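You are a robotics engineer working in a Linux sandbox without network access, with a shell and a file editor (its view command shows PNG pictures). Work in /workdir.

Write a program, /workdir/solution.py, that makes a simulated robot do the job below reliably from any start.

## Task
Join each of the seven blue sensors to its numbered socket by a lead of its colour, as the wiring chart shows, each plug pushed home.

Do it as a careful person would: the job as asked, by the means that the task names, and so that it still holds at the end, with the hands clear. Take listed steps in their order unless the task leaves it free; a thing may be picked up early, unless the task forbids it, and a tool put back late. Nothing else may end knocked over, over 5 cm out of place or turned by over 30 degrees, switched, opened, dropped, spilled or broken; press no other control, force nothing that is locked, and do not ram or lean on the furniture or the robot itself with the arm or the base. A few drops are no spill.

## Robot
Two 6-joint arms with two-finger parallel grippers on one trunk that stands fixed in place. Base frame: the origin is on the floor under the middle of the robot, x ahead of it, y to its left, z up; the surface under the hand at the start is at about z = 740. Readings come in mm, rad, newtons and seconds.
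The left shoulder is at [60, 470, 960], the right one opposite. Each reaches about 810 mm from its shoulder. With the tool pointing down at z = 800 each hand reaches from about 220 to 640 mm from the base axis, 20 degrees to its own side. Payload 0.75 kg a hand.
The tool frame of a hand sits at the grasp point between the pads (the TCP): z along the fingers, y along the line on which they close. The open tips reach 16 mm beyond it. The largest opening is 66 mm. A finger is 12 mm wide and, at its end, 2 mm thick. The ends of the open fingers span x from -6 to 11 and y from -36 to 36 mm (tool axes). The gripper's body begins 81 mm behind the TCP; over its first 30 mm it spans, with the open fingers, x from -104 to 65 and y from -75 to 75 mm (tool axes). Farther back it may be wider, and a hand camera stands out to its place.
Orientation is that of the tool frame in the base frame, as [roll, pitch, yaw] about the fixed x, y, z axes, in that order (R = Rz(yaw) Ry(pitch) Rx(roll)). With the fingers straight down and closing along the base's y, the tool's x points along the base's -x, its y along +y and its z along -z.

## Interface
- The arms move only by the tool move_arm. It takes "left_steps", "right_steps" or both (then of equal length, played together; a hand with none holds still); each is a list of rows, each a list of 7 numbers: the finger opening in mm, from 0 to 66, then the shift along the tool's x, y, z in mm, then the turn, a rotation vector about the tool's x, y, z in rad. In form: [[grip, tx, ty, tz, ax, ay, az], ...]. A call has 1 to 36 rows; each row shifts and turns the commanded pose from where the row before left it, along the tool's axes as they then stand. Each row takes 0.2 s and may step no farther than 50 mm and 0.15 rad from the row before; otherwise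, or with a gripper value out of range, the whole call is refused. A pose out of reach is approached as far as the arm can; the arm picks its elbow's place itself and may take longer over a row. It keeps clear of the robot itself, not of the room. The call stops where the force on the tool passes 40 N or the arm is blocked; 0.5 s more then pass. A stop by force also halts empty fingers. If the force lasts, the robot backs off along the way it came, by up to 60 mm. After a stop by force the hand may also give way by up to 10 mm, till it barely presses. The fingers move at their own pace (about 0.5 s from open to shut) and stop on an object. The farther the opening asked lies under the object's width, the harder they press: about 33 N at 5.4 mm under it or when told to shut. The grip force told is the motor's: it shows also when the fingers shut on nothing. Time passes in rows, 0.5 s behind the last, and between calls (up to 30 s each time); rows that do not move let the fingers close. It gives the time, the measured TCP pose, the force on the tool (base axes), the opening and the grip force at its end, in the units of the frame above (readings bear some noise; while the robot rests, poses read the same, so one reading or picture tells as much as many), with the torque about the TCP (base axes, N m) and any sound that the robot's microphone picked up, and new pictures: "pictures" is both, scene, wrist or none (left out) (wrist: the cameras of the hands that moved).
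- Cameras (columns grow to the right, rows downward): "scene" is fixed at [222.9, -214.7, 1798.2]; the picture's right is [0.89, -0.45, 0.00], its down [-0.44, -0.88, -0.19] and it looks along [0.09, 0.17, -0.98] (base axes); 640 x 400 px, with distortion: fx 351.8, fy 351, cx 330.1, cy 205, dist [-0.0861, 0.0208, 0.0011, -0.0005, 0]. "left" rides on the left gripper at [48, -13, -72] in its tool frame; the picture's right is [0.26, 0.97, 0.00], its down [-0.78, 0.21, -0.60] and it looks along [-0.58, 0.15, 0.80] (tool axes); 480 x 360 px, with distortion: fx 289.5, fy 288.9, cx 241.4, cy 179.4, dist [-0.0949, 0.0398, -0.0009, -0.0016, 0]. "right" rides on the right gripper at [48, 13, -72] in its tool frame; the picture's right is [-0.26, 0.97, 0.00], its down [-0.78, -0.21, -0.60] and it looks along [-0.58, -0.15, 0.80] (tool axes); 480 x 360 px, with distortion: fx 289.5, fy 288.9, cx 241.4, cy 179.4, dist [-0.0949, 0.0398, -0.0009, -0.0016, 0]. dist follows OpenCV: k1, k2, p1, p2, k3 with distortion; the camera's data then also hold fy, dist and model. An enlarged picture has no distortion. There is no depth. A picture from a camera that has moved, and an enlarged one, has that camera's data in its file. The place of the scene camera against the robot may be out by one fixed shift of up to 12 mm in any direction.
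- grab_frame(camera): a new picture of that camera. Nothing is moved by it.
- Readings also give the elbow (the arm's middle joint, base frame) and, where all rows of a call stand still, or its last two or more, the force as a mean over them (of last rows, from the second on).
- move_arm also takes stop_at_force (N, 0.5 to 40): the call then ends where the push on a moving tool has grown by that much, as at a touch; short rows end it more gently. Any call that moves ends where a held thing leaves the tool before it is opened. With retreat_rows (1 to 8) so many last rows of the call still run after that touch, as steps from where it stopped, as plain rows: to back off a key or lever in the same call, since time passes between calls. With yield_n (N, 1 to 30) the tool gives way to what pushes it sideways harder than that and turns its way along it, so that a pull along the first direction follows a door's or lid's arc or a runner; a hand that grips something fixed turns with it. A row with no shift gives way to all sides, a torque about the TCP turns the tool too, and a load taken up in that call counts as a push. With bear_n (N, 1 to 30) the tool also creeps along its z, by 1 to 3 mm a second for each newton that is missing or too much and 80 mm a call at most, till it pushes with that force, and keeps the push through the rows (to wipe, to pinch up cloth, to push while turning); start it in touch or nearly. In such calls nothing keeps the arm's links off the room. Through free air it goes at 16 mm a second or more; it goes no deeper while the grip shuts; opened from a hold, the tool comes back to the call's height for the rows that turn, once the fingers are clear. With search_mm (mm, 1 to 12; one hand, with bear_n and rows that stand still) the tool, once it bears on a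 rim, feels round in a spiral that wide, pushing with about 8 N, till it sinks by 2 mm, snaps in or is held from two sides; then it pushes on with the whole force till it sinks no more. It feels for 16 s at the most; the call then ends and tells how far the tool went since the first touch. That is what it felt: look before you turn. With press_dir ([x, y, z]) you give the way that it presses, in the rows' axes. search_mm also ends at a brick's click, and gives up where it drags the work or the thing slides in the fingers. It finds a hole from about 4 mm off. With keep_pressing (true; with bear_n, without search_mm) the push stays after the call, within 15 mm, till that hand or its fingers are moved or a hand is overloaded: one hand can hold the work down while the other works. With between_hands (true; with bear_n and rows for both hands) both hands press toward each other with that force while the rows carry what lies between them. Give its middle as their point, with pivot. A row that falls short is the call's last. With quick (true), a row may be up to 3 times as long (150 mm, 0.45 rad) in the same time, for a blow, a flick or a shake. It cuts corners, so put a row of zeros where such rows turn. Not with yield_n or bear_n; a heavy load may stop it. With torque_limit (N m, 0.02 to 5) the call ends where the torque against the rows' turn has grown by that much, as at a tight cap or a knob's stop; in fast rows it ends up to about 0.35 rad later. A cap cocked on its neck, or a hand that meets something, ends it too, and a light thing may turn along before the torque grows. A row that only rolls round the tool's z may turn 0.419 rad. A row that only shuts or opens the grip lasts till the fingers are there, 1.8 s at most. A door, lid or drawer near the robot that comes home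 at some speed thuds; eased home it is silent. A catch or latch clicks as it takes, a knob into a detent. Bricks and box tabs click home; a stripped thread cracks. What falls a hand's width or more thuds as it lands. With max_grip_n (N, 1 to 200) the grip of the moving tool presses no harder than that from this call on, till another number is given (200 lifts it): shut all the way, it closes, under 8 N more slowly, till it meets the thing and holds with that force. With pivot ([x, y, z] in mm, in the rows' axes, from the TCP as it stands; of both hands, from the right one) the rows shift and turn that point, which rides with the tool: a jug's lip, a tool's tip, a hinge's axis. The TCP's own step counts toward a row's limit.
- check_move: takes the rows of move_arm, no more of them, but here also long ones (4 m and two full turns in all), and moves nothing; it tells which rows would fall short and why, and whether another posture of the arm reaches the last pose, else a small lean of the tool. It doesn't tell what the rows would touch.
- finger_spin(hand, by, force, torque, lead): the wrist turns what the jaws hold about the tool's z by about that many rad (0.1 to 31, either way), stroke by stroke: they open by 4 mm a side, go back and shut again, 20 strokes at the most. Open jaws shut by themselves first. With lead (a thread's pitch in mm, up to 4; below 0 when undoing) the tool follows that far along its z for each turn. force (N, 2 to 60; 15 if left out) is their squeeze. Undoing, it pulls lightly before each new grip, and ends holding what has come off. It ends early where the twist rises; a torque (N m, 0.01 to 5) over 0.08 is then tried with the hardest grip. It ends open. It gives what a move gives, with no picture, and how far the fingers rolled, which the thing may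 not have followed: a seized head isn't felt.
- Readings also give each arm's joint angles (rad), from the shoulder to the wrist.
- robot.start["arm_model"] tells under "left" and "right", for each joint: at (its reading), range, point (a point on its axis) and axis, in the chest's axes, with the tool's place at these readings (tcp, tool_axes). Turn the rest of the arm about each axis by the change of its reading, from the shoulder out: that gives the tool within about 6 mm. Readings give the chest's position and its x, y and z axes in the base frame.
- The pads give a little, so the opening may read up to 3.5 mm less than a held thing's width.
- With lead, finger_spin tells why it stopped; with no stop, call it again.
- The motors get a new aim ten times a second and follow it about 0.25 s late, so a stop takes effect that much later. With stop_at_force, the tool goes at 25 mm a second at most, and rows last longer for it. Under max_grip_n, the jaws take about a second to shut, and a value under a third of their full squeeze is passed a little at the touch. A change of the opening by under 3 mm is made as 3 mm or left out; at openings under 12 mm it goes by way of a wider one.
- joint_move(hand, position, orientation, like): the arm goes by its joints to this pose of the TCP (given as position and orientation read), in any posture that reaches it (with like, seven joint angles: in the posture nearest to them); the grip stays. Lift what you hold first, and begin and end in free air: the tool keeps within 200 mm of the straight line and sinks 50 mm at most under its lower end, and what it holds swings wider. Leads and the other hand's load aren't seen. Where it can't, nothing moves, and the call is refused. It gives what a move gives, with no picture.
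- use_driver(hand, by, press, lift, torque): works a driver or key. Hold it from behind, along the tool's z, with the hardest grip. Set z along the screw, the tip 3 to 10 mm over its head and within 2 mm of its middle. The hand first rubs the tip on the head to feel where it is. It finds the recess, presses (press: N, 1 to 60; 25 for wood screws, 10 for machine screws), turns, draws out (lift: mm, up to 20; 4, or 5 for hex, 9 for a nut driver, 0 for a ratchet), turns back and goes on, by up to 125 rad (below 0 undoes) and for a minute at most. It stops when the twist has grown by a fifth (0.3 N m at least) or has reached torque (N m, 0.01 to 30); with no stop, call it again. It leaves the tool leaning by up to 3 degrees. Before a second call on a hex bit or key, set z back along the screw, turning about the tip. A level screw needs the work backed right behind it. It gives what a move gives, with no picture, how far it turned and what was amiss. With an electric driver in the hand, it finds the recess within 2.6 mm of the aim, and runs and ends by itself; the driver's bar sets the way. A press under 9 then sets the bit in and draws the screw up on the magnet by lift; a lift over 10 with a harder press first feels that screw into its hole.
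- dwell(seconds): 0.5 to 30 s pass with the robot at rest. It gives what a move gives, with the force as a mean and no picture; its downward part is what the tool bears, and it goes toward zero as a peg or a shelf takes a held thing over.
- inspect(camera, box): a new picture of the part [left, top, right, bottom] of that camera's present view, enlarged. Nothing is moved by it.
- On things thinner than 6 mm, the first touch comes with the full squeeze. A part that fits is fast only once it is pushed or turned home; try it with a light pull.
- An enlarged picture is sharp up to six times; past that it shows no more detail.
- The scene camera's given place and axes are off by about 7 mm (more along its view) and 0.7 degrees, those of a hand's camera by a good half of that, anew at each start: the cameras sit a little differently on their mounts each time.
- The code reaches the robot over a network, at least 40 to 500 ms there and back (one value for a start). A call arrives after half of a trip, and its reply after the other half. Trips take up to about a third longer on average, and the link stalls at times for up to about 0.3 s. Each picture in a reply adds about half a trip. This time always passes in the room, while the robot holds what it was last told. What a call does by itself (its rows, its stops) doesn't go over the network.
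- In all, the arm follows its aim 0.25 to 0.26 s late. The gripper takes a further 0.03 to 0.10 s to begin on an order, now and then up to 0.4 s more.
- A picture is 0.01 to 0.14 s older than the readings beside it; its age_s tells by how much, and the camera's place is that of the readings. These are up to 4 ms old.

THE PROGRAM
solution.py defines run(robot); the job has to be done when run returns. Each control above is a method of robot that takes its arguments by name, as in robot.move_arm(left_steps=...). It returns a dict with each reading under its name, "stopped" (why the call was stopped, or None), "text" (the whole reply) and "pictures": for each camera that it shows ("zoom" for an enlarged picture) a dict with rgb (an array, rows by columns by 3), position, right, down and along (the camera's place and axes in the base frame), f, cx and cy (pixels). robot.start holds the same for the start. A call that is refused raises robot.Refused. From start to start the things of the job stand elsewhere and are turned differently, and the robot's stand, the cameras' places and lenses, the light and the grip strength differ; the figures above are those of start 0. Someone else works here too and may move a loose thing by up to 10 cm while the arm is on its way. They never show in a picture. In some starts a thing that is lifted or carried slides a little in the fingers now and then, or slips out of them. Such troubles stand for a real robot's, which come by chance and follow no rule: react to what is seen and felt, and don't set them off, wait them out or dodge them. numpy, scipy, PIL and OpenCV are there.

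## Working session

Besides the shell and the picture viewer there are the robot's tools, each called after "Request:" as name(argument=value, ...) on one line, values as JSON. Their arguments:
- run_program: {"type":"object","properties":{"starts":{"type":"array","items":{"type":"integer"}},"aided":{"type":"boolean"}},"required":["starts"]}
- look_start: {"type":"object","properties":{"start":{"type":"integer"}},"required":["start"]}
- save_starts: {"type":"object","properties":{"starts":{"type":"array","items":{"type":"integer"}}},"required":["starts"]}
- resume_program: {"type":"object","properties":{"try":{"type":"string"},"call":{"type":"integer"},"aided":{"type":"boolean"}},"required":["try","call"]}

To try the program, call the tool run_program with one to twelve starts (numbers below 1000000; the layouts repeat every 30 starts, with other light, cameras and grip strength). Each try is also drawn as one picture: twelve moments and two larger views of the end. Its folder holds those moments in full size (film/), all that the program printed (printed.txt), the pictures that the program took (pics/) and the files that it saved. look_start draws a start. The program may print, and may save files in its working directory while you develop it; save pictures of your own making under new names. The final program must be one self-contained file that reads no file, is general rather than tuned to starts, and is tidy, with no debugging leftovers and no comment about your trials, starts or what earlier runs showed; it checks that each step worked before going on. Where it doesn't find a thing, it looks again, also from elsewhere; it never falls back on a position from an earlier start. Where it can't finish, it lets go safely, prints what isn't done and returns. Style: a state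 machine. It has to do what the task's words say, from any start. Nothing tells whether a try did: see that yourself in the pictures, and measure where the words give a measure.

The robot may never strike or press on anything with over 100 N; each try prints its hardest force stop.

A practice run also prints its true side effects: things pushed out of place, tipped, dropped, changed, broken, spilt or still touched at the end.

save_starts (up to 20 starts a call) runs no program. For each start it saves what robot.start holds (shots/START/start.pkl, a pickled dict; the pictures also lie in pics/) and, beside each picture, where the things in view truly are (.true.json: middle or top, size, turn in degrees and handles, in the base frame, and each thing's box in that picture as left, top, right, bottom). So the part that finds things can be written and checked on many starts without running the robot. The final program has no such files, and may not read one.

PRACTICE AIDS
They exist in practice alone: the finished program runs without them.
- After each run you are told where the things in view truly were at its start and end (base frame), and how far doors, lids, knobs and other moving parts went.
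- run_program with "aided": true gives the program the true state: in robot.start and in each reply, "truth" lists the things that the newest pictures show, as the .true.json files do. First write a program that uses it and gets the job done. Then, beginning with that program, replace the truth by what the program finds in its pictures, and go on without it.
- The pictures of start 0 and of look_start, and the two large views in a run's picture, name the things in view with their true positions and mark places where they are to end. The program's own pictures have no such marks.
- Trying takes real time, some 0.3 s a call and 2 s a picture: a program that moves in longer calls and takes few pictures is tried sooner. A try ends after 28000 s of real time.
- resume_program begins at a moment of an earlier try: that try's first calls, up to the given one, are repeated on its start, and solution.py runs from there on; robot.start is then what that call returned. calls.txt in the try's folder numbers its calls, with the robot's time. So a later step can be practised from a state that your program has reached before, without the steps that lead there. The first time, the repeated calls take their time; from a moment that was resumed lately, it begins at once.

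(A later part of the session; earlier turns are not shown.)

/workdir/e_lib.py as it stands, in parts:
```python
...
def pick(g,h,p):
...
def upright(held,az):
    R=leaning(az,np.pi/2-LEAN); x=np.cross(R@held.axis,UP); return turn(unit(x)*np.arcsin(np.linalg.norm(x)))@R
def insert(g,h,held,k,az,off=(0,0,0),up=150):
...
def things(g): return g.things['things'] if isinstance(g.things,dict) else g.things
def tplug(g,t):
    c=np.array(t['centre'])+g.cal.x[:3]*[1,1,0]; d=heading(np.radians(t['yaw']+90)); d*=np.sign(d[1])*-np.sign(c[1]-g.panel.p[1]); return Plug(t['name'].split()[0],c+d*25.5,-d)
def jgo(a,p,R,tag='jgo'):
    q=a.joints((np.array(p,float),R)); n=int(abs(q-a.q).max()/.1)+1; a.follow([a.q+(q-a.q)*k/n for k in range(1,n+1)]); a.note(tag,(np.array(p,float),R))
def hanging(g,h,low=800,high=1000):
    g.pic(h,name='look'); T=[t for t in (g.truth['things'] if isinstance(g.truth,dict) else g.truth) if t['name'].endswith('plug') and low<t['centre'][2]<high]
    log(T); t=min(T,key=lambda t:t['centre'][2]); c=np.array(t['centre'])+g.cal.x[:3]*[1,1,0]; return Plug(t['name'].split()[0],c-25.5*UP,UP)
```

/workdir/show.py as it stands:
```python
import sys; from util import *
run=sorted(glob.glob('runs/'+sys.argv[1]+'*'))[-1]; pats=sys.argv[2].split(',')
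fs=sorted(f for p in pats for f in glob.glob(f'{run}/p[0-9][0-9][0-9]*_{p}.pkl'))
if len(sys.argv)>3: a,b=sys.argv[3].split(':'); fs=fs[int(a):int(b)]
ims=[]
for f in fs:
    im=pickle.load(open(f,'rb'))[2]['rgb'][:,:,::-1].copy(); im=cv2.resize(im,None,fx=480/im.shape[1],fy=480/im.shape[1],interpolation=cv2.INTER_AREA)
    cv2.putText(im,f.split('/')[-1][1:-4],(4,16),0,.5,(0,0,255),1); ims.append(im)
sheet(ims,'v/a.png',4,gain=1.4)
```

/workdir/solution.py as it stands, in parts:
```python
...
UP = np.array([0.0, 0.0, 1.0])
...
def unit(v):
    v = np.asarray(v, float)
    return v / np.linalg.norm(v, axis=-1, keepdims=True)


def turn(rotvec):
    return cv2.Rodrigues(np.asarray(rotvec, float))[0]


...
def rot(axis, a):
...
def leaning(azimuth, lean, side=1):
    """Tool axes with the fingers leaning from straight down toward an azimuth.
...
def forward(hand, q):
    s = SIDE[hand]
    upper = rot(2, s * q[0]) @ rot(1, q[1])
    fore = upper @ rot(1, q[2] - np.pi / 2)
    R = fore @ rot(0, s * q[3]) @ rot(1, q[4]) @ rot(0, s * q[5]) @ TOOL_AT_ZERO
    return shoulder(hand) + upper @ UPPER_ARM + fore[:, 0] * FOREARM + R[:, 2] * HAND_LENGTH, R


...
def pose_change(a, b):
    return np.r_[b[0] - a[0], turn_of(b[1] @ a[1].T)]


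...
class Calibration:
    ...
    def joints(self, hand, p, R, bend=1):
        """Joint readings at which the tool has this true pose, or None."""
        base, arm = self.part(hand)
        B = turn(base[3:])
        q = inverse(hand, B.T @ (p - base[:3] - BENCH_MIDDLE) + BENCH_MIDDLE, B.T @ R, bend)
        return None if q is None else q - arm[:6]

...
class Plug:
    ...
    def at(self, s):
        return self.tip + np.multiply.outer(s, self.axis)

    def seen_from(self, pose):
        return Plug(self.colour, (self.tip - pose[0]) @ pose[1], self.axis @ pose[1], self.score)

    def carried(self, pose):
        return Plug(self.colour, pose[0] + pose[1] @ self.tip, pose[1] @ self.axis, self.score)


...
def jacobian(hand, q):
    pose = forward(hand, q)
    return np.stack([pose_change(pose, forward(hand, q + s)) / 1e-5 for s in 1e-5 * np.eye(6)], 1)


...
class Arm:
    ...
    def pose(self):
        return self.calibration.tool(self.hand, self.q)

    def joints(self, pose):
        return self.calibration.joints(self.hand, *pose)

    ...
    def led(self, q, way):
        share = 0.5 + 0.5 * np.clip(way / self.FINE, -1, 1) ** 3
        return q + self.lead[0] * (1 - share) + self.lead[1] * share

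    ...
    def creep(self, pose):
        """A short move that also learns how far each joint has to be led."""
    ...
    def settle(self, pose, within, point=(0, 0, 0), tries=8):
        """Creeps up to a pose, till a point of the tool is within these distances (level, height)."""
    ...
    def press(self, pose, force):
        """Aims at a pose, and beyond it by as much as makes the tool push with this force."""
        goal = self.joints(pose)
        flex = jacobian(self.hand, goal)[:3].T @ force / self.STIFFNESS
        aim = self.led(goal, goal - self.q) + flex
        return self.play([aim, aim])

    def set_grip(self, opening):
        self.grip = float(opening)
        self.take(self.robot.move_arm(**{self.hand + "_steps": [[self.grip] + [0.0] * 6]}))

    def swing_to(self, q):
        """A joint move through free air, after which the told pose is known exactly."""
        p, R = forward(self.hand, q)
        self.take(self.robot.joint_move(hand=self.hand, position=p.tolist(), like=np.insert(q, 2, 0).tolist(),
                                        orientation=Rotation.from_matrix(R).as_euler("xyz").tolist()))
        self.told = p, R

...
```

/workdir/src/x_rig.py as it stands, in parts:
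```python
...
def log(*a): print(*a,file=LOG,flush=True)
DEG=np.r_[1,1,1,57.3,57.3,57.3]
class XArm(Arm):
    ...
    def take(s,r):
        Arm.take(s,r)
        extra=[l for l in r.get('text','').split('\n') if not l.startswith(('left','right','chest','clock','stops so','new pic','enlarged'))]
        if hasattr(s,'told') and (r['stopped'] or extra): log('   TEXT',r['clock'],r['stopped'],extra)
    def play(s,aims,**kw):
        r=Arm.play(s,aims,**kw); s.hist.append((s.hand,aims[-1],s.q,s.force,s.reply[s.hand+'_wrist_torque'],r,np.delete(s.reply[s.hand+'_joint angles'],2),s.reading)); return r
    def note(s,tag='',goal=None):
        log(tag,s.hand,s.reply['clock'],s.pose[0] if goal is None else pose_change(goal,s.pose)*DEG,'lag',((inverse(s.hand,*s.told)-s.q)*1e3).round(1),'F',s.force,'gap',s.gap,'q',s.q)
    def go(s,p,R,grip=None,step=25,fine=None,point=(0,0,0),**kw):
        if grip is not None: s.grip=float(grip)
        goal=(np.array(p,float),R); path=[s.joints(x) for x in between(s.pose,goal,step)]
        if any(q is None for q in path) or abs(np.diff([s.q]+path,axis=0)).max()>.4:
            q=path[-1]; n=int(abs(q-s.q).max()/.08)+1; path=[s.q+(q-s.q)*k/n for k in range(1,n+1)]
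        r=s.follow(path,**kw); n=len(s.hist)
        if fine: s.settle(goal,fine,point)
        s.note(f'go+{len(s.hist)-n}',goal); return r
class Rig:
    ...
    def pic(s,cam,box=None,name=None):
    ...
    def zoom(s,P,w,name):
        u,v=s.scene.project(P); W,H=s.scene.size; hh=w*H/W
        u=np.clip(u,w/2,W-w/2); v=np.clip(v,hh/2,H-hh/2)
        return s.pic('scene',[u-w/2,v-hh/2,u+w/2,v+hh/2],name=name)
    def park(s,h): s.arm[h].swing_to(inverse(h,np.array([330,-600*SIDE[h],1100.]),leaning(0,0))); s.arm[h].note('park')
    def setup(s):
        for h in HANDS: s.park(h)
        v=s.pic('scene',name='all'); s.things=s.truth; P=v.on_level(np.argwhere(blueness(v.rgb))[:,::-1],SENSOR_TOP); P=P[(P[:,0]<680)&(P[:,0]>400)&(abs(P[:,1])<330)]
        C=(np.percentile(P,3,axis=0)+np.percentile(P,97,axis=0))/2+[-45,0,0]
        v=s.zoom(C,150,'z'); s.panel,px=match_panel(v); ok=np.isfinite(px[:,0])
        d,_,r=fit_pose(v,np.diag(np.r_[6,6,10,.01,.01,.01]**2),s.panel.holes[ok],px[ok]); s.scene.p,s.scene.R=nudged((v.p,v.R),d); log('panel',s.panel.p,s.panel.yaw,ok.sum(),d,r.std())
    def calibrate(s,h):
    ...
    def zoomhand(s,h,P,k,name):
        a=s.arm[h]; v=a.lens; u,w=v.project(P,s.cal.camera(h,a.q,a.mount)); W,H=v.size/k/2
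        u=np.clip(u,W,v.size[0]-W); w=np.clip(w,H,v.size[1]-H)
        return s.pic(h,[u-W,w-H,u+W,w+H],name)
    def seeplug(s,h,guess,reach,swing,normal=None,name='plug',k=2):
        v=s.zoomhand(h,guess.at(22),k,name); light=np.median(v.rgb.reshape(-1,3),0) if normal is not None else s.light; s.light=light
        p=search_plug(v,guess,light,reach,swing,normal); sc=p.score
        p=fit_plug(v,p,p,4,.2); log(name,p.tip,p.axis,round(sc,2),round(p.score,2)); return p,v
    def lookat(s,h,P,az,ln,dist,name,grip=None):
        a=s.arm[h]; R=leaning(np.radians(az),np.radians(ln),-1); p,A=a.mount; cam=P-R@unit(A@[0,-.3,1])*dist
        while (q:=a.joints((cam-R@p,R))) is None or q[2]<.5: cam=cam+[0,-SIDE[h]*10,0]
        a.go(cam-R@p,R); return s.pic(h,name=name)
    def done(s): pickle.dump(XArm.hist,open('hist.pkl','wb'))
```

```bash
cd /workdir; cat > e9.py <<'E'
def run(robot):
    r=np.radians
    g=Rig(robot); g.setup(); g.calibrate('left'); g.park('left'); h='right'; g.calibrate(h); a=g.arm[h]; o=g.arm['left']
    T=[t for t in things(g) if t['name'].endswith('plug') and t['centre'][1]<-100 and t['centre'][0]>320]
    T.sort(key=lambda t:t['centre'][0]); held=pick(g,h,tplug(g,T[1]))
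    P,R=a.pose; x=g.panel.p[0]-57.5-60; H=g.panel.holes[5]
    a.go(P+[0,-60,200],R); Ro=leaning(0,r(55))@rot(2,-np.pi/2)
    jgo(a,P+[30,-90,410],Ro); a.go([x,-170,1170],Ro)
    R=leaning(r(-90),r(80)); o.grip=40.; jgo(o,[x-30,100,880],R)
    for k in range(4): b=hanging(g,'left',760); robot.dwell(seconds=.8)
    b,v=g.seeplug('left',b,15,.5,None,'look')
    C=b.at(66.)-R[:,2]*6
    o.go(C-R[:,2]*50,R,grip=30); b,v=g.seeplug('left',b,15,.5,None,'look',1.3); C=b.at(66.)-R[:,2]*6
    o.go(C,R,fine=(1.5,2)); o.set_grip(0); o.note('cable'); g.pic('left',name='look')
    a.go(H+[-40,0,200],upright(held,0.)); o.go([H[0]-100,H[1]+190,900],R);  g.zoom(H,260,'s'); g.pic('left',name='look')
    insert(g,h,held,5,0.,up=20); g.zoom(H,260,'s')
    g.pic('left',name='look'); R2=leaning(r(90),r(55)); B=np.array([H[0]-130,H[1],980])
    P,Rr=a.pose; a.go(P+[-30,-150,60],Rr); jgo(a,B+[0,-160,40],R2); o.go(B,R); g.zoom(H,260,'s')
    b=hanging(g,h,850,990); b,v=g.seeplug(h,b,15,.5,None,'look')
    w=np.cross(UP,b.axis); R2=turn(unit(w)*np.arcsin(np.linalg.norm(w)))@R2; C=b.at(31.)-R2@[2.5,0,8]
    a.go(C-R2[:,2]*20-[0,30,0],R2,grip=32); a.go(C,R2,fine=(1,1)); g.pic(h,name='look'); g.zoom(H,260,'s'); a.set_grip(0); a.note('shut'); held=b.seen_from(a.pose)
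    o.set_grip(30); P,R=o.pose; o.go(P-R[:,2]*120,R)
    p,v=g.seeplug(h,held.carried(a.pose),5,.25,None,'held'); held=p.seen_from(v.tool); log('held',held.tip,held.axis)
    S=g.panel.holes[13]; a.go([H[0]-60,S[1]-40,1000],upright(held,r(85))); g.pic('left',name='look'); a.go(S+[0,0,180],upright(held,r(85))); g.pic('left',name='look')
    insert(g,h,held,13,r(85)); g.pic('left',name='look')
    g.park(h); g.park('left'); g.zoom(H,260,'s'); g.lookat(h,g.panel.holes[5]+[50,0,60],100,60,400,'s'); g.lookat(h,g.panel.holes[5]+[50,0,60],20,60,350,'s')
    g.done()
E
cat src/[abcd]_*.py src/x_rig.py e_lib.py e9.py > solution.py
```

```text
(no output)
```

Request:
run_program(starts=[15], aided=true)

```text
start 15: the program crashed; ended at 157 s after 95 calls; force stops 0; side effects: none; picture: runs/017_start15/film.png
truly, at the start (base frame, mm): yellow sensor lead middle [339.0, 270.0, 743.0]; yellow plug middle [345.0, 155.0, 747.0], turned 12.0 degrees; yellow plug middle [384.0, 164.0, 747.0], turned -166.0 degrees; yellow sensor lead middle [367.0, -383.0, 743.0]; yellow plug middle [344.0, -269.0, 747.0], turned -180.0 degrees; yellow plug middle [384.0, -268.0, 747.0], turned 2.0 degrees; orange sensor lead middle [417.0, 251.0, 745.0]; orange plug middle [416.0, 137.0, 749.0], turned 53.0 degrees; orange plug middle [458.0, 149.0, 747.0], turned -153.0 degrees; black sensor lead middle [505.0, -500.0, 743.0]; black plug middle [481.0, -386.0, 747.0], turned -179.0 degrees; black plug middle [521.0, -385.0, 747.0], turned 3.0 degrees; orange sensor lead middle [533.0, 251.0, 743.0]; orange plug middle [512.0, 139.0, 747.0], turned -2.0 degrees; orange plug middle [550.0, 135.0, 747.0], turned -177.0 degrees; black sensor lead middle [678.0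, 227.0, 743.0]
truly, at the end (base frame, mm): yellow sensor lead middle [339.0, 270.0, 743.0]; yellow plug middle [345.0, 155.0, 747.0], turned 12.0 degrees; yellow plug middle [384.0, 164.0, 747.0], turned -166.0 degrees; yellow sensor lead middle [538.0, -207.0, 819.0]; yellow plug middle [443.0, -150.0, 789.0], turned 45.0 degrees; yellow plug middle [471.0, -188.0, 801.0], turned 2.0 degrees; orange sensor lead middle [417.0, 251.0, 745.0]; orange plug middle [416.0, 137.0, 749.0], turned 53.0 degrees; orange plug middle [458.0, 149.0, 747.0], turned -153.0 degrees; black sensor lead middle [505.0, -500.0, 743.0]; black plug middle [482.0, -386.0, 747.0], turned -179.0 degrees; black plug middle [521.0, -385.0, 747.0], turned 3.0 degrees; orange sensor lead middle [533.0, 251.0, 743.0]; orange plug middle [512.0, 139.0, 747.0], turned -2.0 degrees; orange plug middle [550.0, 135.0, 747.0], turned -177.0 degrees; black sensor lead middle [678.0, 227.0, 743.0]
Traceback (most recent call last):
  File "solution.py", line 728, in run
    b=hanging(g,h,850,990); b,v=g.seeplug(h,b,15,.5,None,'look')
  File "solution.py", line 709, in hanging
    log(T); t=min(T,key=lambda t:t['centre'][2]); c=np.array(t['centre'])+g.cal.x[:3]*[1,1,0]; return Plug(t['name'].split()[0],c-25.5*UP,UP)
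              ~~~^^^^^^^^^^^^^^^^^^^^^^^^^^^^^^^
ValueError: min() iterable argument is empty
```

```bash
cd /workdir; rm v/a.png; python show.py 017_start15 s,look,hover; ./lg 017_start15 '31,$' 250 | grep -v '^go+0\|^down\|^push -[26]' | sed 's/lag \[[^]]*\]//'
```

```text
go+1 62.5 [0.8 0.12 -0.05 -0.04 -0.04 0.22]  F [-1.4 -0.5 -4.5] gap 32.0 q [0.24 0.54 2.13 1.08 0.7 0.77]
shut 63.7 [371.06 -279.67 752.79]  F [1.7 -0.3 0.3] gap 13.4 q [0.24 0.54 2.13 1.08 0.7 0.77]
held [370.08 -242.01 760.1] [0.01 -1. -0.02] 0.89 0.86
held [26.97 0.25 27.31] [-0.83 -0.01 -0.56]
jgo 78.8 [-2.94 0.59 -1.32 -0.23 0.16 0.06]  F [0.4 0.8 -3.6] gap 13.4 q [0.5 -0.46 1.9 -0.56 0.89 -0.96]
jgo left 87.6 [-2.13 1.73 -4.12 0.63 0.12 -0.5]  F [1.9 -0.7 3.2] gap 40.0 q [0.51 0.58 2.04 1.87 1.16 -2.62]
[{'name': 'yellow plug', 'centre': [413.0, -142.0, 818.0], 'size': [15.0, 15.0, 51.0], 'yaw': -76.0, 'tilt': 10, 'foot_top_z': [792.0, 845.0]}]
[{'name': 'yellow plug', 'centre': [423.0, -68.0, 824.0], 'size': [15.0, 15.0, 51.0], 'yaw': -73.0, 'tilt': 5, 'foot_top_z': [797.0, 850.0]}]
[{'name': 'yellow plug', 'centre': [440.0, -113.0, 820.0], 'size': [15.0, 15.0, 51.0], 'yaw': -78.0, 'tilt': 8, 'foot_top_z': [794.0, 847.0]}]
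[{'name': 'yellow plug', 'centre': [402.0, -118.0, 818.0], 'size': [15.0, 15.0, 51.0], 'yaw': -73.0, 'tilt': 5, 'foot_top_z': [791.0, 844.0]}]
look [406.37 -118.38 794.78] [-0.41 -0.03 0.91] 0.0 0.05
look [402.14 -120.02 787.23] [0.02 0.06 1.] 0.0 0.0
go+3 left 104.3 [-1.05 -0.84 -1.77 0.2 0.04 -0.08]  F [3.1 -5.3 -3.7] gap 29.9 q [0.84 0.99 1.21 1.95 0.81 -2.28]
cable left 105.4 [402.86 -110.7 852.73]  F [3.3 -4.7 -3.8] gap 0.0 q [0.84 0.99 1.21 1.94 0.81 -2.27]
hover [454.94 -189.69 800.4] [0.02 0. 1.] 0.98 0.77
held [27.01 0.2 27.47] [-0.83 -0.01 -0.56]
go+8 126.9 [0.4 -0.92 -0.64 -0.33 0.27 0.04]  F [3.9 5.6 -6.2] gap 13.4 q [0.87 0.55 2.01 -1.84 0.73 2.41]
near [456.63 -189.51 780.33] [0. 0.01 1.] 0.81 0.77
tip-hole [0.24 -1.06 2.33]
push -10.5 0 131.2 [0.73 0.12 -6.23 -0.23 -0.57 0.09]  F [-10.1 -6.9 12.1] gap 13.4 q [0.88 0.58 2.01 -1.89 0.75 2.46]
push -10.5 6 132.4 [1.28 0.04 -6.95 -0.18 -0.26 0.07]  F [-9.8 -8. 15.5] gap 13.4 q [0.88 0.58 2.01 -1.88 0.74 2.45]
push -10.5 12 133.5 [2.04 -0.35 -7.44 -0.2 -0.19 0.54]  F [-4.2 -3.1 20.5] gap 13.4 q [0.87 0.58 2.01 -1.9 0.74 2.46]
push -10.5 18 134.7 [2.68 -0.45 -8.23 0.07 0.33 0.28]  F [-4.9 -7.5 24.5] gap 13.4 q [0.87 0.58 2.01 -1.89 0.73 2.45]
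jgo 153.9 [-4.72 -0.07 0.18 -1.05 -0.2 0.3]  F [0.8 -0.1 -6.1] gap 26.4 q [-0.12 -0.16 2.16 0.89 1.46 -2.03]
[]
```

View /workdir/v/a.png

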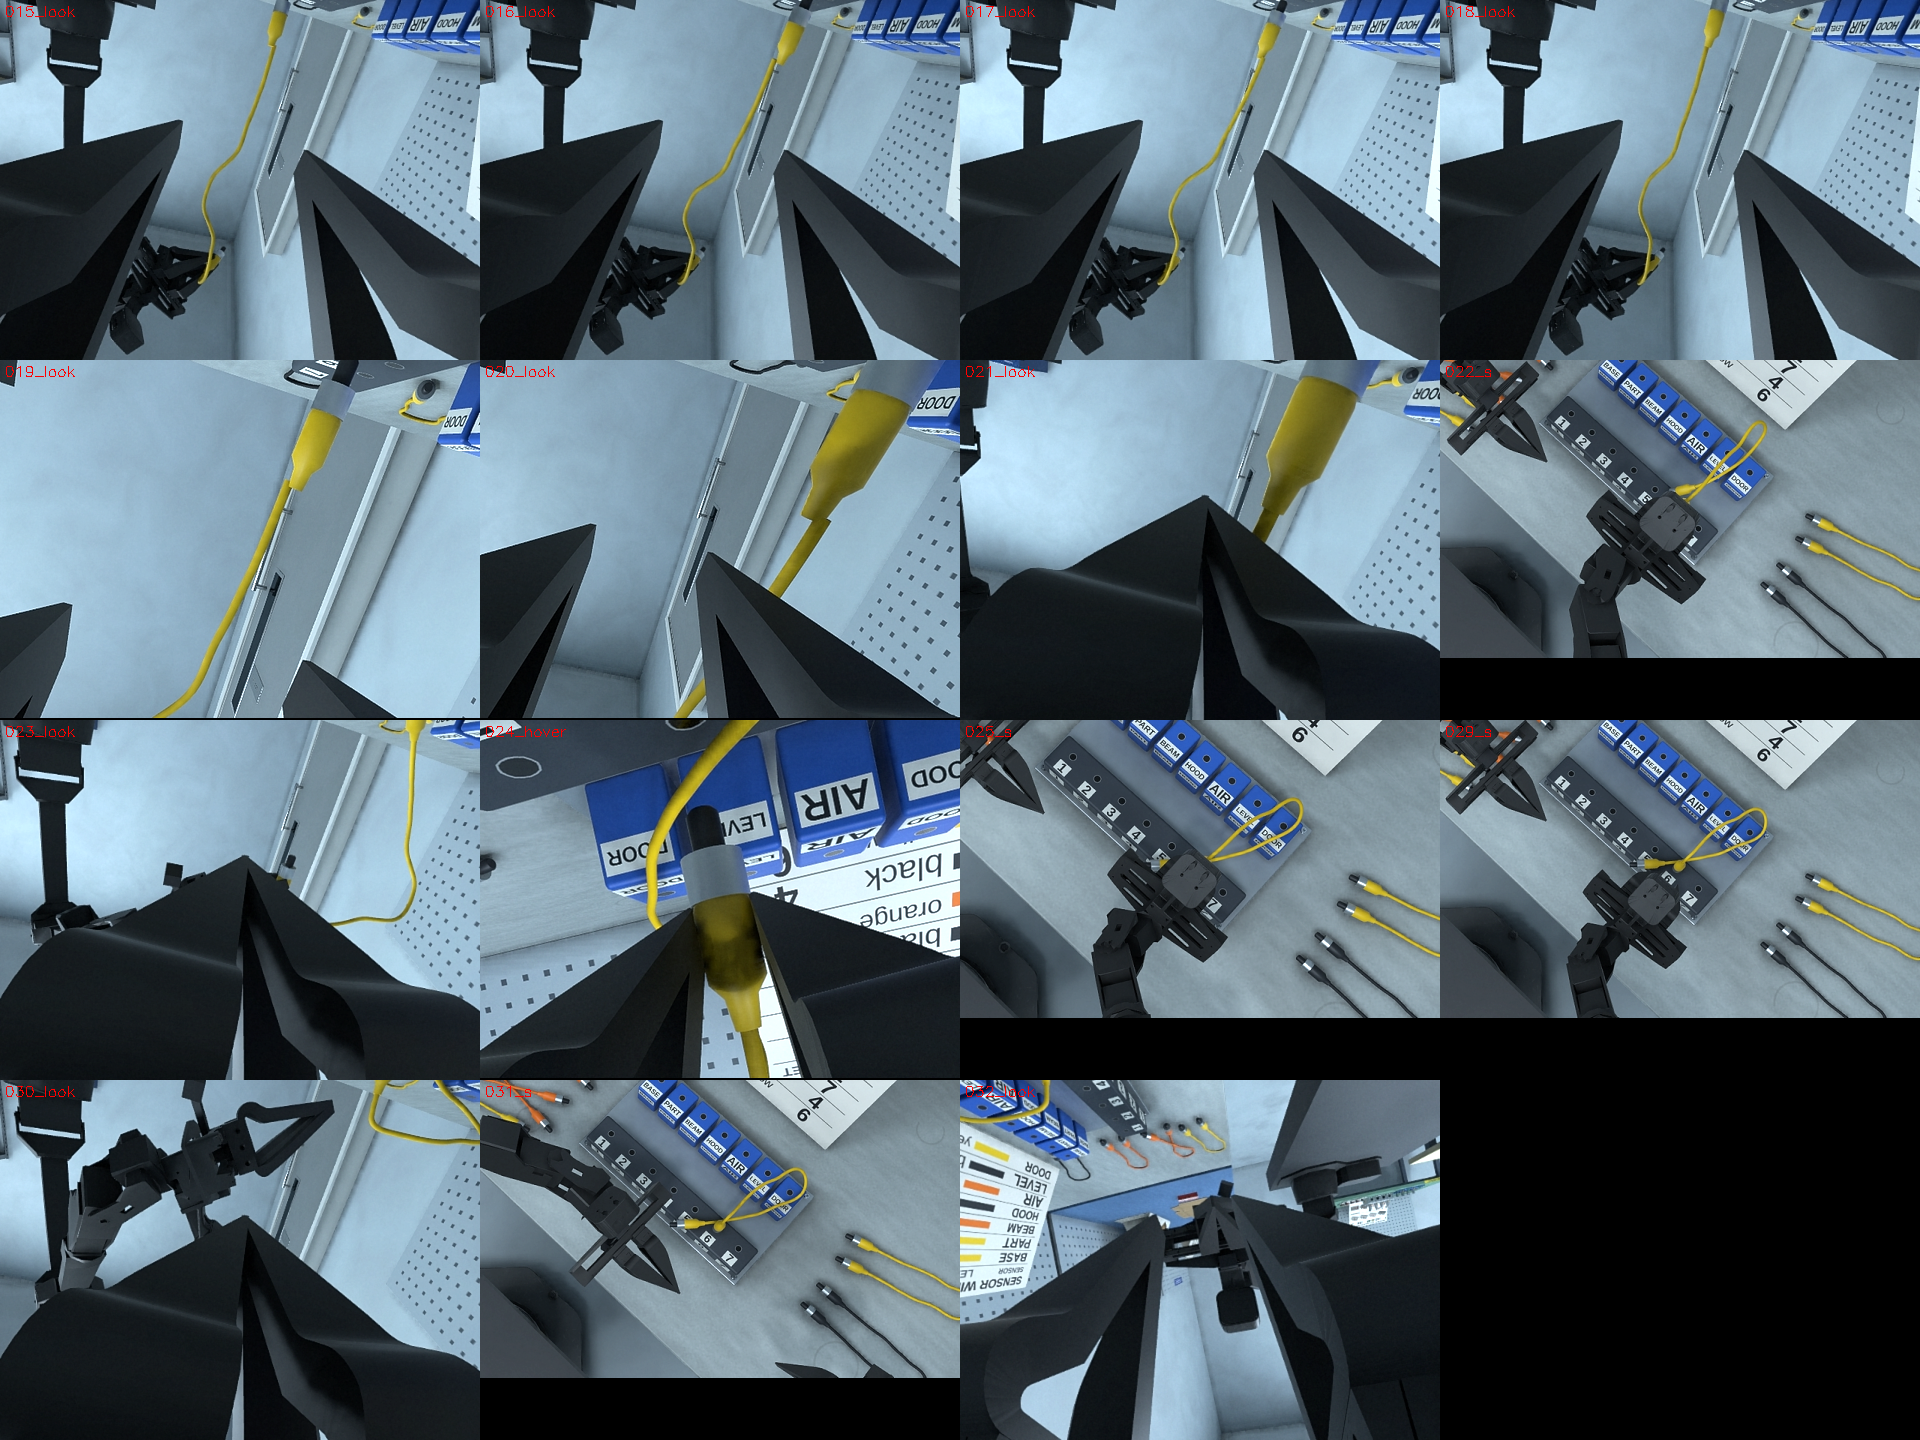

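```bash
cd /workdir; cat > e10.py <<'E'
def run(robot):
    r=np.radians
    g=Rig(robot); g.setup(); h='right'; g.calibrate(h); a=g.arm[h]
    T=[t for t in things(g) if t['name'].endswith('plug') and t['centre'][1]<-100 and t['centre'][0]>320]
    T.sort(key=lambda t:t['centre'][0]); held=pick(g,h,tplug(g,T[0])); P,R=a.pose; a.go(P+[0,0,100],R)
    def brief(tag,T,R): log(' ',tag,(pose_change((T,R),a.pose)*DEG).round(1),'F',a.force,'SNAP' if 'snap' in a.reply['text'] else '')
    n=0
    for mode in 'ABC':
      for k,off in ((5,(0,0)),(5,(1.3,0)),(5,(-1.3,0)),(6,(0,1.3)),(6,(0,-1.3))):
        H=g.panel.holes[k]+[*off,0]; R=upright(held,0.); a.go(H-R@held.tip+[0,0,25],R)
        p,v=g.seeplug(h,held.carried(a.pose),5,.4,None,'hover',1.5); held=p.seen_from(v.tool)
        R=upright(held,0.); T=H-R@held.tip; log('TRIAL',mode,k,off,held.tip,held.axis)
        a.creep((T+[0,0,10],R)); a.settle((T+[0,0,2.5],R),(.6,1.2),held.tip); brief('near',T,R)
        for z in (-2,-5): a.creep((T+[0,0,z],R)); brief(z,T,R)
        if mode in 'AB':
            for F in (5,10,14,18,22):
                P=T+[0,0,max(a.pose[0][2]-T[2]-2,-10.5)]
                if mode=='A': a.press((P,R),-F*UP)
                else:
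                    q=a.joints((P,R)); J=jacobian(h,q)[:3]; base=a.led(q,q-a.q)
                    a.play([base+J.T@np.array([x,y,-F])/a.STIFFNESS for x,y in ((0,0),(4,0),(0,3),(-4,0),(0,-3),(0,0))])
                brief(f'F{F}',T,R)
                if 'snap' in a.reply['text']: break
        else:
            for F in (10,18):
                a.take(robot.move_arm(right_steps=[[0.]*7]*10,bear_n=F,yield_n=1.5,press_dir=(R.T@-UP).tolist())); brief(f'bear{F}',T,R)
                if 'snap' in a.reply['text']: break
            a.told=forward(h,a.led(a.q,np.zeros(6)))
        g.zoomhand(h,H,1.5,'push'); P,R1=a.pose
        for F in (0,6,12,18,24):
            a.press((P+[0,0,2],R1),F*UP); brief(f'pull{F}',T,R)
            if a.pose[0][2]>T[2]-3: break
        a.go(T+[0,0,60],R)
        if mode=='C': a.swing_to(a.q); a.note('sync')
    g.done()
E
cat src/[abcd]_*.py src/x_rig.py e_lib.py e10.py > solution.py
```

```text
(no output)
```

Request:
run_program(starts=[15], aided=true)

```text
start 15: the program ran to its end; ended at 357 s after 290 calls; force stops 0; side effects: io yellow lead1 a is still touched; picture: runs/018_start15/film.png
truly, at the start (base frame, mm): yellow sensor lead middle [339.0, 270.0, 743.0]; yellow plug middle [345.0, 155.0, 747.0], turned 12.0 degrees; yellow plug middle [384.0, 164.0, 747.0], turned -166.0 degrees; yellow sensor lead middle [367.0, -383.0, 743.0]; yellow plug middle [344.0, -269.0, 747.0], turned -180.0 degrees; yellow plug middle [384.0, -268.0, 747.0], turned 2.0 degrees; orange sensor lead middle [417.0, 251.0, 745.0]; orange plug middle [416.0, 137.0, 749.0], turned 53.0 degrees; orange plug middle [458.0, 149.0, 747.0], turned -153.0 degrees; black sensor lead middle [505.0, -500.0, 743.0]; black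 plug middle [481.0, -386.0, 747.0], turned -179.0 degrees; black plug middle [521.0, -385.0, 747.0], turned 3.0 degrees; orange sensor lead middle [533.0, 251.0, 743.0]; orange plug middle [512.0, 139.0, 747.0], turned -2.0 degrees; orange plug middle [550.0, 135.0, 747.0], turned -177.0 degrees; black sensor lead middle [678.0, 227.0, 743.0]
truly, at the end (base frame, mm): yellow sensor lead middle [339.0, 270.0, 743.0]; yellow plug middle [345.0, 155.0, 747.0], turned 12.0 degrees; yellow plug middle [384.0, 164.0, 747.0], turned -166.0 degrees; yellow sensor lead middle [524.0, -255.0, 817.0]; yellow plug middle [467.0, -236.0, 845.0], turned 14.0 degrees; orange sensor lead middle [417.0, 251.0, 745.0]; orange plug middle [416.0, 137.0, 749.0], turned 53.0 degrees; orange plug middle [458.0, 149.0, 747.0], turned -153.0 degrees; black sensor lead middle [505.0, -500.0, 743.0]; black plug middle [481.0, -386.0, 747.0], turned -179.0 degrees; black plug middle [521.0, -385.0, 747.0], turned 3.0 degrees; orange sensor lead middle [533.0, 251.0, 743.0]; orange plug middle [512.0, 139.0, 747.0], turned -2.0 degrees; orange plug middle [550.0, 135.0, 747.0], turned -177.0 degrees; black sensor lead middle [678.0, 227.0, 743.0]; black plug middle [622.0, 126.0, 747.0], turned -20.0 degrees
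```

```bash
cd /workdir; ./lg 018_start15 '24,$' 250 | grep -v '^go+0\|^hover\|heard: snap' | cut -c1-200
```

```text
held [27.97 0.87 27.61] [-0.83 -0.01 -0.56]
TRIAL A 5 (0, 0) [28.02 1.01 27.71] [-0.83 -0.02 -0.55]
 near [0.1 0.4 2.5 0.1 0.1 -0.1] F [-1.4 -1.2 -3.3] 
 -2 [0.7 -0.8 0.5 -0. -0.2 -0.2] F [0.7 0.7 2.8] 
 -5 [-0.3 -0.3 -2.8 -0.1 -0.3 -0.1] F [-4.7 -5.9 8.1] 
 F5 [0.1 -0.1 -5.7 -0. 0.4 0.2] F [-6.3 -5.9 10.7] 
 F10 [0.6 -0.3 -10.8 0.2 0.3 0.4] F [-1.4 -1.6 10.5] SNAP
 pull0 [0.4 0. -11.1 0.3 0.5 0.5] F [8.1 8.5 -9.3] 
 pull6 [-0.5 -0.4 -10.4 0.3 0.4 0.1] F [9.5 6.9 -16.6] 
 pull12 [-0.6 0.1 -9.4 -0.1 0. 0.4] F [-1.1 1.8 -16.2] 
 TEXT 67.5 None ['heard: pop']
 pull18 [10.7 -0.1 12.8 0.7 -3.1 -0.7] F [0. -0.2 -5.7] 
TRIAL A 5 (1.3, 0) [29.22 0.64 25.76] [-0.87 -0. -0.5]
 near [-0.2 -0.2 1.4 0. 0.1 -0.1] F [5. 5.7 -7.4] 
 -2 [1.5 -0.1 -0.1 -0. -0.5 -0.2] F [-3.5 -4.1 4.1] 
 -5 [2.1 0.2 0.1 0.2 -0.5 -0.] F [-0.8 -1.6 7.3] 
 F5 [2.4 -0. -0.1 0.3 0. 0.2] F [4.6 2.7 5.1] 
 F10 [2.5 -0.3 -0.1 0.3 0.1 0.4] F [2.5 2. 16.2] 
 F14 [2.7 -0.1 0. 0.2 0.2 0.2] F [-0.8 -3.9 21.8] 
 F18 [2.8 -0.5 -0.8 0.4 0.5 0.3] F [1.5 -0.9 26.] 
 F22 [2.7 -0.7 -2.1 0.5 1. 0.4] F [0.8 -2.6 29.7] 
 pull0 [2.4 -1.5 -2.5 0.3 1.5 0.6] F [4.1 5.6 -6.5] 
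TRIAL A 5 (-1.3, 0) [26.58 0.61 24.98] [-0.86 -0. -0.52]
 near [0.2 0. 2.2 0.1 0.1 -0.] F [2.1 1.6 -6.6] 
 -2 [0.9 -0.2 -1.8 -0.3 -0.1 0.3] F [-6.4 -6.7 6.5] 
 -5 [0.8 0. -3.6 -0.4 -0.3 0.2] F [-5.3 -7.5 8.1] 
 F5 [1. -0.9 -5.9 0.4 0.1 -0.2] F [-1.2 -1.9 11.6] 
 F10 [1.4 -0.7 -10.5 0.1 0.7 0.2] F [-0.1 -3.9 11.3] SNAP
 pull0 [0.8 -0.6 -10.8 0. 0.8 0.1] F [11. 8.1 -13.7] 
 pull6 [0.9 -0.3 -10.3 -0. 0.6 0.2] F [9.6 9.3 -18.4] 
 pull12 [0.6 -0.2 -8.3 -0.1 0.2 0.1] F [8.1 9.8 -19.2] 
 TEXT 105.2 None ['heard: pop']
 pull18 [8.6 -0.7 13.3 0.2 -2.7 -0.4] F [0.8 0.5 -4.8] 
TRIAL A 6 (0, 1.3) [27.15 0.52 23.91] [-0.87 0. -0.49]
 near [0.5 0. 2.9 0. 0.1 -0.1] F [-0.5 -2.3 3.7] 
 -2 [1. -1.2 -1. -0.2 0. -0.] F [-5.7 -2.9 8.5] 
 -5 [0.6 -1.1 -3.5 -0.3 -0.3 -0.] F [-9. -7.3 10.2] 
 F5 [1.1 -1.6 -6.8 -0. 0.2 -0.3] F [-9.4 -8.4 16.3] 
 F10 [1.1 -1.9 -10.9 -0. 0.5 -0.2] F [-3. -5.2 15.] SNAP
 pull0 [0.8 -1.7 -10.9 0. 0.7 -0.2] F [2.5 0.8 -6.] 
 pull6 [0.7 -1.5 -10.9 0. 0.7 -0.2] F [5. 5.3 -15.9] 
 pull12 [0.4 -0.9 -8. -0.5 -0.3 -0.4] F [-0.3 2.8 -15.6] 
 TEXT 122.2 None ['heard: pop']
 pull18 [9.1 -0.4 11.5 0.5 -3.3 -1.] F [-0.5 0.5 -5.9] 
TRIAL A 6 (0, -1.3) [28.8 0.52 20.47] [-0.93 0. -0.37]
 near [-0.1 0.5 3.2 0. -0.2 -0.1] F [3.8 4. -6.6] 
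 -2 [-0.7 0.9 -1.3 -0. -0.1 0.2] F [-4.7 -3.7 6.2] 
 -5 [-0.5 0.9 -2.9 -0. -0.3 0.2] F [-5.7 -3.8 9.3] 
 F5 [-0.3 0.6 -5.9 0.3 0.2 -0.] F [-2.1 -1.3 10.1] 
 F10 [-0.1 0.2 -10.6 0.3 0.6 -0.] F [-0.3 -0.3 12.4] SNAP
 pull0 [-0.9 0.3 -10.5 0.5 0.9 0.1] F [12.1 9.6 -14.6] 
 pull6 [-1.4 0.7 -8.7 0.3 0.3 -0.] F [0.3 0.3 -13.4] 
 TEXT 141.0 None ['heard: pop']
 pull12 [5.5 0.9 7.1 1. -2.3 -0.6] F [-1.5 -0.4 -5.] 
TRIAL B 5 (0, 0) [29.48 0.65 19.07] [-0.95 -0. -0.32]
 near [-0.4 0.2 2.6 -0.1 0.1 0.] F [1.3 0.3 -7.6] 
 -2 [0.2 -0.2 -1.7 0.1 -0.1 0.1] F [-5.3 -4.7 7.1] 
 -5 [0.2 -0. -3.6 -0.1 -0.5 -0.2] F [-7.4 -7.8 9.9] 
 F5 [0.7 -0.4 -7. -0.2 0.1 0.4] F [-3.7 -2.8 15.2] 
 F10 [1.4 -0.4 -11.5 0. 0.9 -0.3] F [-5.2 -2.9 13.6] SNAP
 pull0 [0.7 -0.6 -11.1 -0.1 1.2 -0.2] F [8.2 7.8 -12.1] 
 pull6 [0.6 -0.1 -10.6 -0. 1.1 -0.3] F [-5.7 -3.3 -12.3] 
 TEXT 158.7 None ['heard: pop']
 pull12 [5.9 0.2 6.2 0.2 -1.7 -0.8] F [-0.6 -1. -5.9] 
TRIAL B 5 (1.3, 0) [30.09 0.53 16.39] [-0.97 0. -0.23]
 near [-0.1 -0.6 2.9 0.1 -0.1 -0.2] F [3.3 5.7 -8.9] 
 -2 [-0.5 0.2 -1. 0. 0.1 0.2] F [-4. -5.1 4.2] 
 -5 [-0.3 0. -2.9 -0. -0.2 0.2] F [-5.2 -5.7 8.6] 
 F5 [2. -0.4 -6.1 -0.2 0.1 -0.5] F [-4.1 -3.2 13.] 
 F10 [2. -0.9 -6.4 -0. 0. -0.1] F [-1.7 -4.8 22.3] 
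 F14 [2.7 -0.7 -8. -0.1 0.5 -0.2] F [-2.6 -2.3 22.8] 
 F18 [2.5 -1.3 -14. 0.1 1.4 0.] F [-1.4 -6.6 28.8] 
 F22 [1.9 -1.4 -19.4 -0.1 2.2 0.2] F [-0.1 -1.7 28.7] SNAP
 pull0 [1. -0.5 -19.6 -0.2 2.3 0.3] F [2.2 2.2 -7.7] 
 pull6 [1. -0.5 -18.8 -0. 2.1 0.2] F [4.1 5.2 -13.4] 
 TEXT 183.6 None ['heard: pop']
 pull12 [5.4 -2.6 -3.4 0.3 -0.6 -0.4] F [2.2 1.8 -7.5] 
 pull18 [7.5 0.2 4.1 0.7 -2.5 -0.6] F [-2.1 -3.2 3.7] 
TRIAL B 5 (-1.3, 0) [21.27 0.66 12.25] [-0.98 -0. -0.2]
 near [-0.3 -0.5 2.4 0. -0. -0.1] F [2.9 4.5 -6.9] 
 -2 [-0.2 -0.3 -1. 0.3 -0.2 -0.2] F [-2.9 -4.2 5.5] 
 -5 [1.2 -0.3 -3. 0.1 -0.4 -0.3] F [-5.5 -4.5 5.6] 
 F5 [1.3 -0.9 -6.3 0.2 0.4 -0.1] F [6.1 2.9 6.3] 
 F10 [1.7 -0.7 -10.5 -0. 0.6 -0.3] F [-6.8 -8.5 20.3] SNAP
 pull0 [1.3 -0.3 -10.4 -0.1 0.9 -0.4] F [6.7 6.6 -13.7] 
 pull6 [0.8 -0.4 -8.2 -0. 0.2 -0.3] F [5.5 6.9 -17.3] 
 TEXT 206.3 None ['heard: pop']
 pull12 [5.4 1.9 10.8 0.9 -2.4 -0.8] F [-0.4 0.1 -6.] 
TRIAL B 6 (0, 1.3) [21.29 0.74 11.98] [-0.98 -0. -0.21]
 near [0.3 0.1 2.6 0.1 0. -0.] F [-0.9 -0.5 -8.1] 
 -2 [-0.3 -1.8 -1.3 0.1 -0. -0.3] F [-1.8 -3.2 6.3] 
 -5 [-0.2 -1.6 -4. -0.3 -0.5 -0.2] F [-6.4 -5.9 10.2] 
 F5 [0.3 -1.8 -7.4 -0.1 0.3 -0.2] F [-8.1 -7.2 14.1] 
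 F10 [0.5 -1.8 -10.3 -0. 0.5 -0.3] F [-9.3 -4.3 18.3] SNAP
 pull0 [-0.4 -1.7 -9.9 0.1 1.1 -0.1] F [12.4 8.6 -19.6] 
 pull6 [-0.7 -1.8 -4.4 0. -0.5 -0.5] F [-2.7 -2.9 1.2] 
 TEXT 222.8 None ['heard: pop']
 pull12 [3. -1.8 1.3 0. -2.1 -0.5] F [-1.8 -1.7 -0.7] 
TRIAL B 6 (0, -1.3) [21.25 0.77 12.2] [-0.98 -0.01 -0.21]
 near [-0.6 0.2 3.6 -0.1 0. 0.] F [1. 1. 1.4] 
 -2 [-0.2 0.8 -2.3 -0.1 0. -0.1] F [-3.4 -5.2 7.7] 
 -5 [-0.3 0.7 -2.9 0.1 -0.3 -0.1] F [-4.3 -3.2 9.1] 
 F5 [0. 0.4 -5.7 0.1 0.5 0.2] F [0.5 -0.3 9.4] 
 F10 [0.3 0.4 -10. 0.2 0.6 0.1] F [-7.1 -4.9 18.] SNAP
 pull0 [-0.1 1. -10.2 0.2 1. 0.] F [-1.5 0.4 -9.1] 
 pull6 [-0.2 1. -9.8 -0.1 0.8 0.3] F [4.3 5.4 -17.4] 
 TEXT 240.3 None ['heard: pop']
 pull12 [3.8 1.7 7.9 0.7 -2.5 -0.4] F [-1.6 -0.1 -6.5] 
TRIAL C 5 (0, 0) [21.25 0.74 12.05] [-0.98 -0. -0.21]
 near [-0.3 -0.6 0.6 -0.1 0.1 -0.1] F [-4.1 -3.7 4.6] 
 -2 [0.1 0. -1.3 0.1 -0.1 -0.2] F [-9.2 -7.4 9.5] 
 -5 [-0.1 -0.1 -2.9 -0.1 -0.5 -0.2] F [-9.4 -6.9 10.1] 
 bear10 [-0.4 -0.7 -6.5 0.4 -1.4 -0.4] F [-4.6 -3.5 11.3] 
 bear18 [-0.2 -0.9 -10.7 0.2 -1.6 -0.5] F [-4.5 -3.9 18.] SNAP
 pull0 [-0.4 -1.1 -10.6 0.3 -1.6 -0.2] F [2.5 4.4 7.] 
 pull6 [-0.7 -0.7 -10.7 0.3 -1.5 -0.2] F [-1.2 -2.9 3.] 
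 pull12 [-0.9 -0.8 -10.4 1. -1.9 -0.6] F [-0.9 -2.8 -2.9] 
 TEXT 265.7 None ['heard: pop']
 pull18 [-1.3 -0.6 -3.8 0.9 -3.8 -0.8] F [-3.3 2. -5.5] 
 pull24 [3. -4.7 3.7 0.9 -5.6 -1.4] F [-0.2 0.2 -5.9] 
sync 269.3 [446.25 -192.31 838.28] lag [2.5 -3.7 -0.8 -2.2 3.5 1.9] F [0. -0.6 2.6] gap 13.3 q [0.94 0.64 2.08 -2.12 1.11 2.72]
TRIAL C 5 (1.3, 0) [21.27 0.72 11.86] [-0.98 -0. -0.19]
 near [0.1 0.4 1.6 0.3 0. -0.1] F [4.6 4. -9.] 
 -2 [0.3 -0.2 -0.9 -0.1 -0.4 0.1] F [-7.8 -5.2 10.7] 
 -5 [0.3 0. -1.1 -0.1 -0.6 -0.4] F [-9.9 -9.2 14.4] 
 bear10 [-0.1 -0. -1.3 0.4 -1.1 -0.4] F [-4.6 -5.7 12.1] 
 bear18 [-0.4 -0.4 -1.6 1.1 -2.5 -0.5] F [-5.6 -5.7 22.2] 
 pull0 [-0.5 -0.2 -1.5 1.1 -2.3 -0.6] F [-2.2 -2.2 11.7] 
sync 285.7 [447.32 -192.81 833.96] lag [0.9 -4.8 -1.8 -0.5 3. 1.6] F [-0.2 0.7 3.1] gap 13.3 q [0.93 0.66 2.08 -2.14 1.12 2.72]
TRIAL C 5 (-1.3, 0) [21.16 0.72 11.33] [-0.99 -0. -0.16]
 near [0.4 -0.3 3.5 0.1 -0.1 -0.1] F [0.6 3.2 -7.9] 
 -2 [1.2 -0.3 -1.5 -0.1 -0.1 0.1] F [-4.7 -6. 7.3] 
 -5 [1.2 -0.1 -3. -0.3 -0.4 -0.] F [-6.2 -7.9 10.4] 
 bear10 [0.8 -0.7 -6.6 0.3 -1.4 -0.3] F [-5.4 -5.8 13.5] 
 bear18 [1.1 -0.7 -9.4 0.1 -1.4 -0.3] F [-6.5 -8.1 25.5] 
 pull0 [1. -0.6 -9.5 0.1 -1.3 -0.4] F [-2. -2. 11.7] 
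 pull6 [0.8 -0.6 -9.4 0.2 -1.3 -0.4] F [1.7 1. 3.6] 
 pull12 [0.4 -0.7 -8.7 0.8 -1.6 -0.4] F [5.3 4.9 -6.2] 
 pull18 [-0.1 -0.6 -3.1 0.8 -3.2 -0.6] F [-2.3 -2.3 -3.8] 
 pull24 [1.9 0.9 4.7 0.8 -5.2 -1.] F [-1.6 -1.8 -6.3] 
sync 311.0 [444.57 -191.81 835.05] lag [0.8 -4.1 -1.6 -1.9 3.5 1.8] F [-0.9 -1.1 2.9] gap 13.3 q [0.95 0.68 2.07 -2.14 1.17 2.74]
TRIAL C 6 (0, 1.3) [21.15 0.7 11.28] [-0.99 -0. -0.17]
 near [-0.5 0.2 1.8 0. 0.1 0.1] F [0.7 0.7 3.4] 
 -2 [0.2 -1.8 -1.4 -0.1 -0.1 -0.3] F [-5.5 -5.4 7.6] 
 -5 [0. -1.4 -2.8 -0.1 -0.3 -0.3] F [-4.7 -3.6 7.2] 
 bear10 [-0.3 -2. -6.9 0.6 -1.3 -0.2] F [-4.6 -4.6 15.4] 
 bear18 [-0.1 -2. -9.1 0.1 -1.7 -0.2] F [-5.5 -2.1 19.3] 
 pull0 [-0.1 -2.3 -9.1 0.3 -1. 0.5] F [2. 1.7 6.6] 
 pull6 [-0.4 -2.3 -8.9 0.1 -2. 0.6] F [-0.3 -2.2 14.6] 
 pull12 [-0.6 -1.8 -9.2 0.1 -2. 0.6] F [-2. -2.1 -6.2] 
 pull18 [-1. -1.7 -5.6 0.5 -3.1 0.3] F [-4. -3.1 -8.3] 
 pull24 [3.5 -0.4 7.7 1.2 -5.6 0.2] F [-0.5 -1.4 -6.9] 
sync 336.3 [443.75 -233.39 836.65] lag [0.2 -3.5 -0.7 -2.1 4.5 0.2] F [-1.3 -2.1 2.4] gap 13.3 q [0.86 0.62 2.22 -2.28 1.18 2.85]
TRIAL C 6 (0, -1.3) [21.18 0.69 11.05] [-0.99 -0. -0.16]
 near [-0.3 -0.4 1.3 0.5 0.1 -0.2] F [-3.9 -2.6 5.3] 
 -2 [-0.2 0.9 -1.4 0.1 -0.1 0.3] F [-4.5 -2.5 5.7] 
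 -5 [-0.2 0.9 -2. -0. -0.4 0.3] F [-5.3 -4.7 8.5] 
 bear10 [-0.3 0.6 -6.7 0.4 -1.5 -0.1] F [-6.5 -5.1 14.2] 
 bear18 [-0.3 0.5 -9. -0. -1.7 -0.4] F [-6.8 -6.4 22.5] 
 pull0 [-0.1 0.6 -9.3 0. -1.4 -0.4] F [-5.3 -2.8 12.2] 
 pull6 [-0.6 0.8 -9. -0. -1.4 -0.2] F [3.2 3.2 1.] 
 pull12 [-0.8 0.7 -8.2 0.7 -1.9 -0.2] F [-1.3 -0.6 -4.8] 
 pull18 [-0.8 1.1 -2.8 0.6 -3.5 -0.4] F [-7.3 -3.2 -4.2] 
sync 356.7 [445.34 -238.17 838.05] lag [0.3 -3.1 -1. -2. 3.9 2.] F [-1.4 -2.1 2.9] gap 13.3 q [0.85 0.62 2.22 -2.27 1.19 2.86]
```

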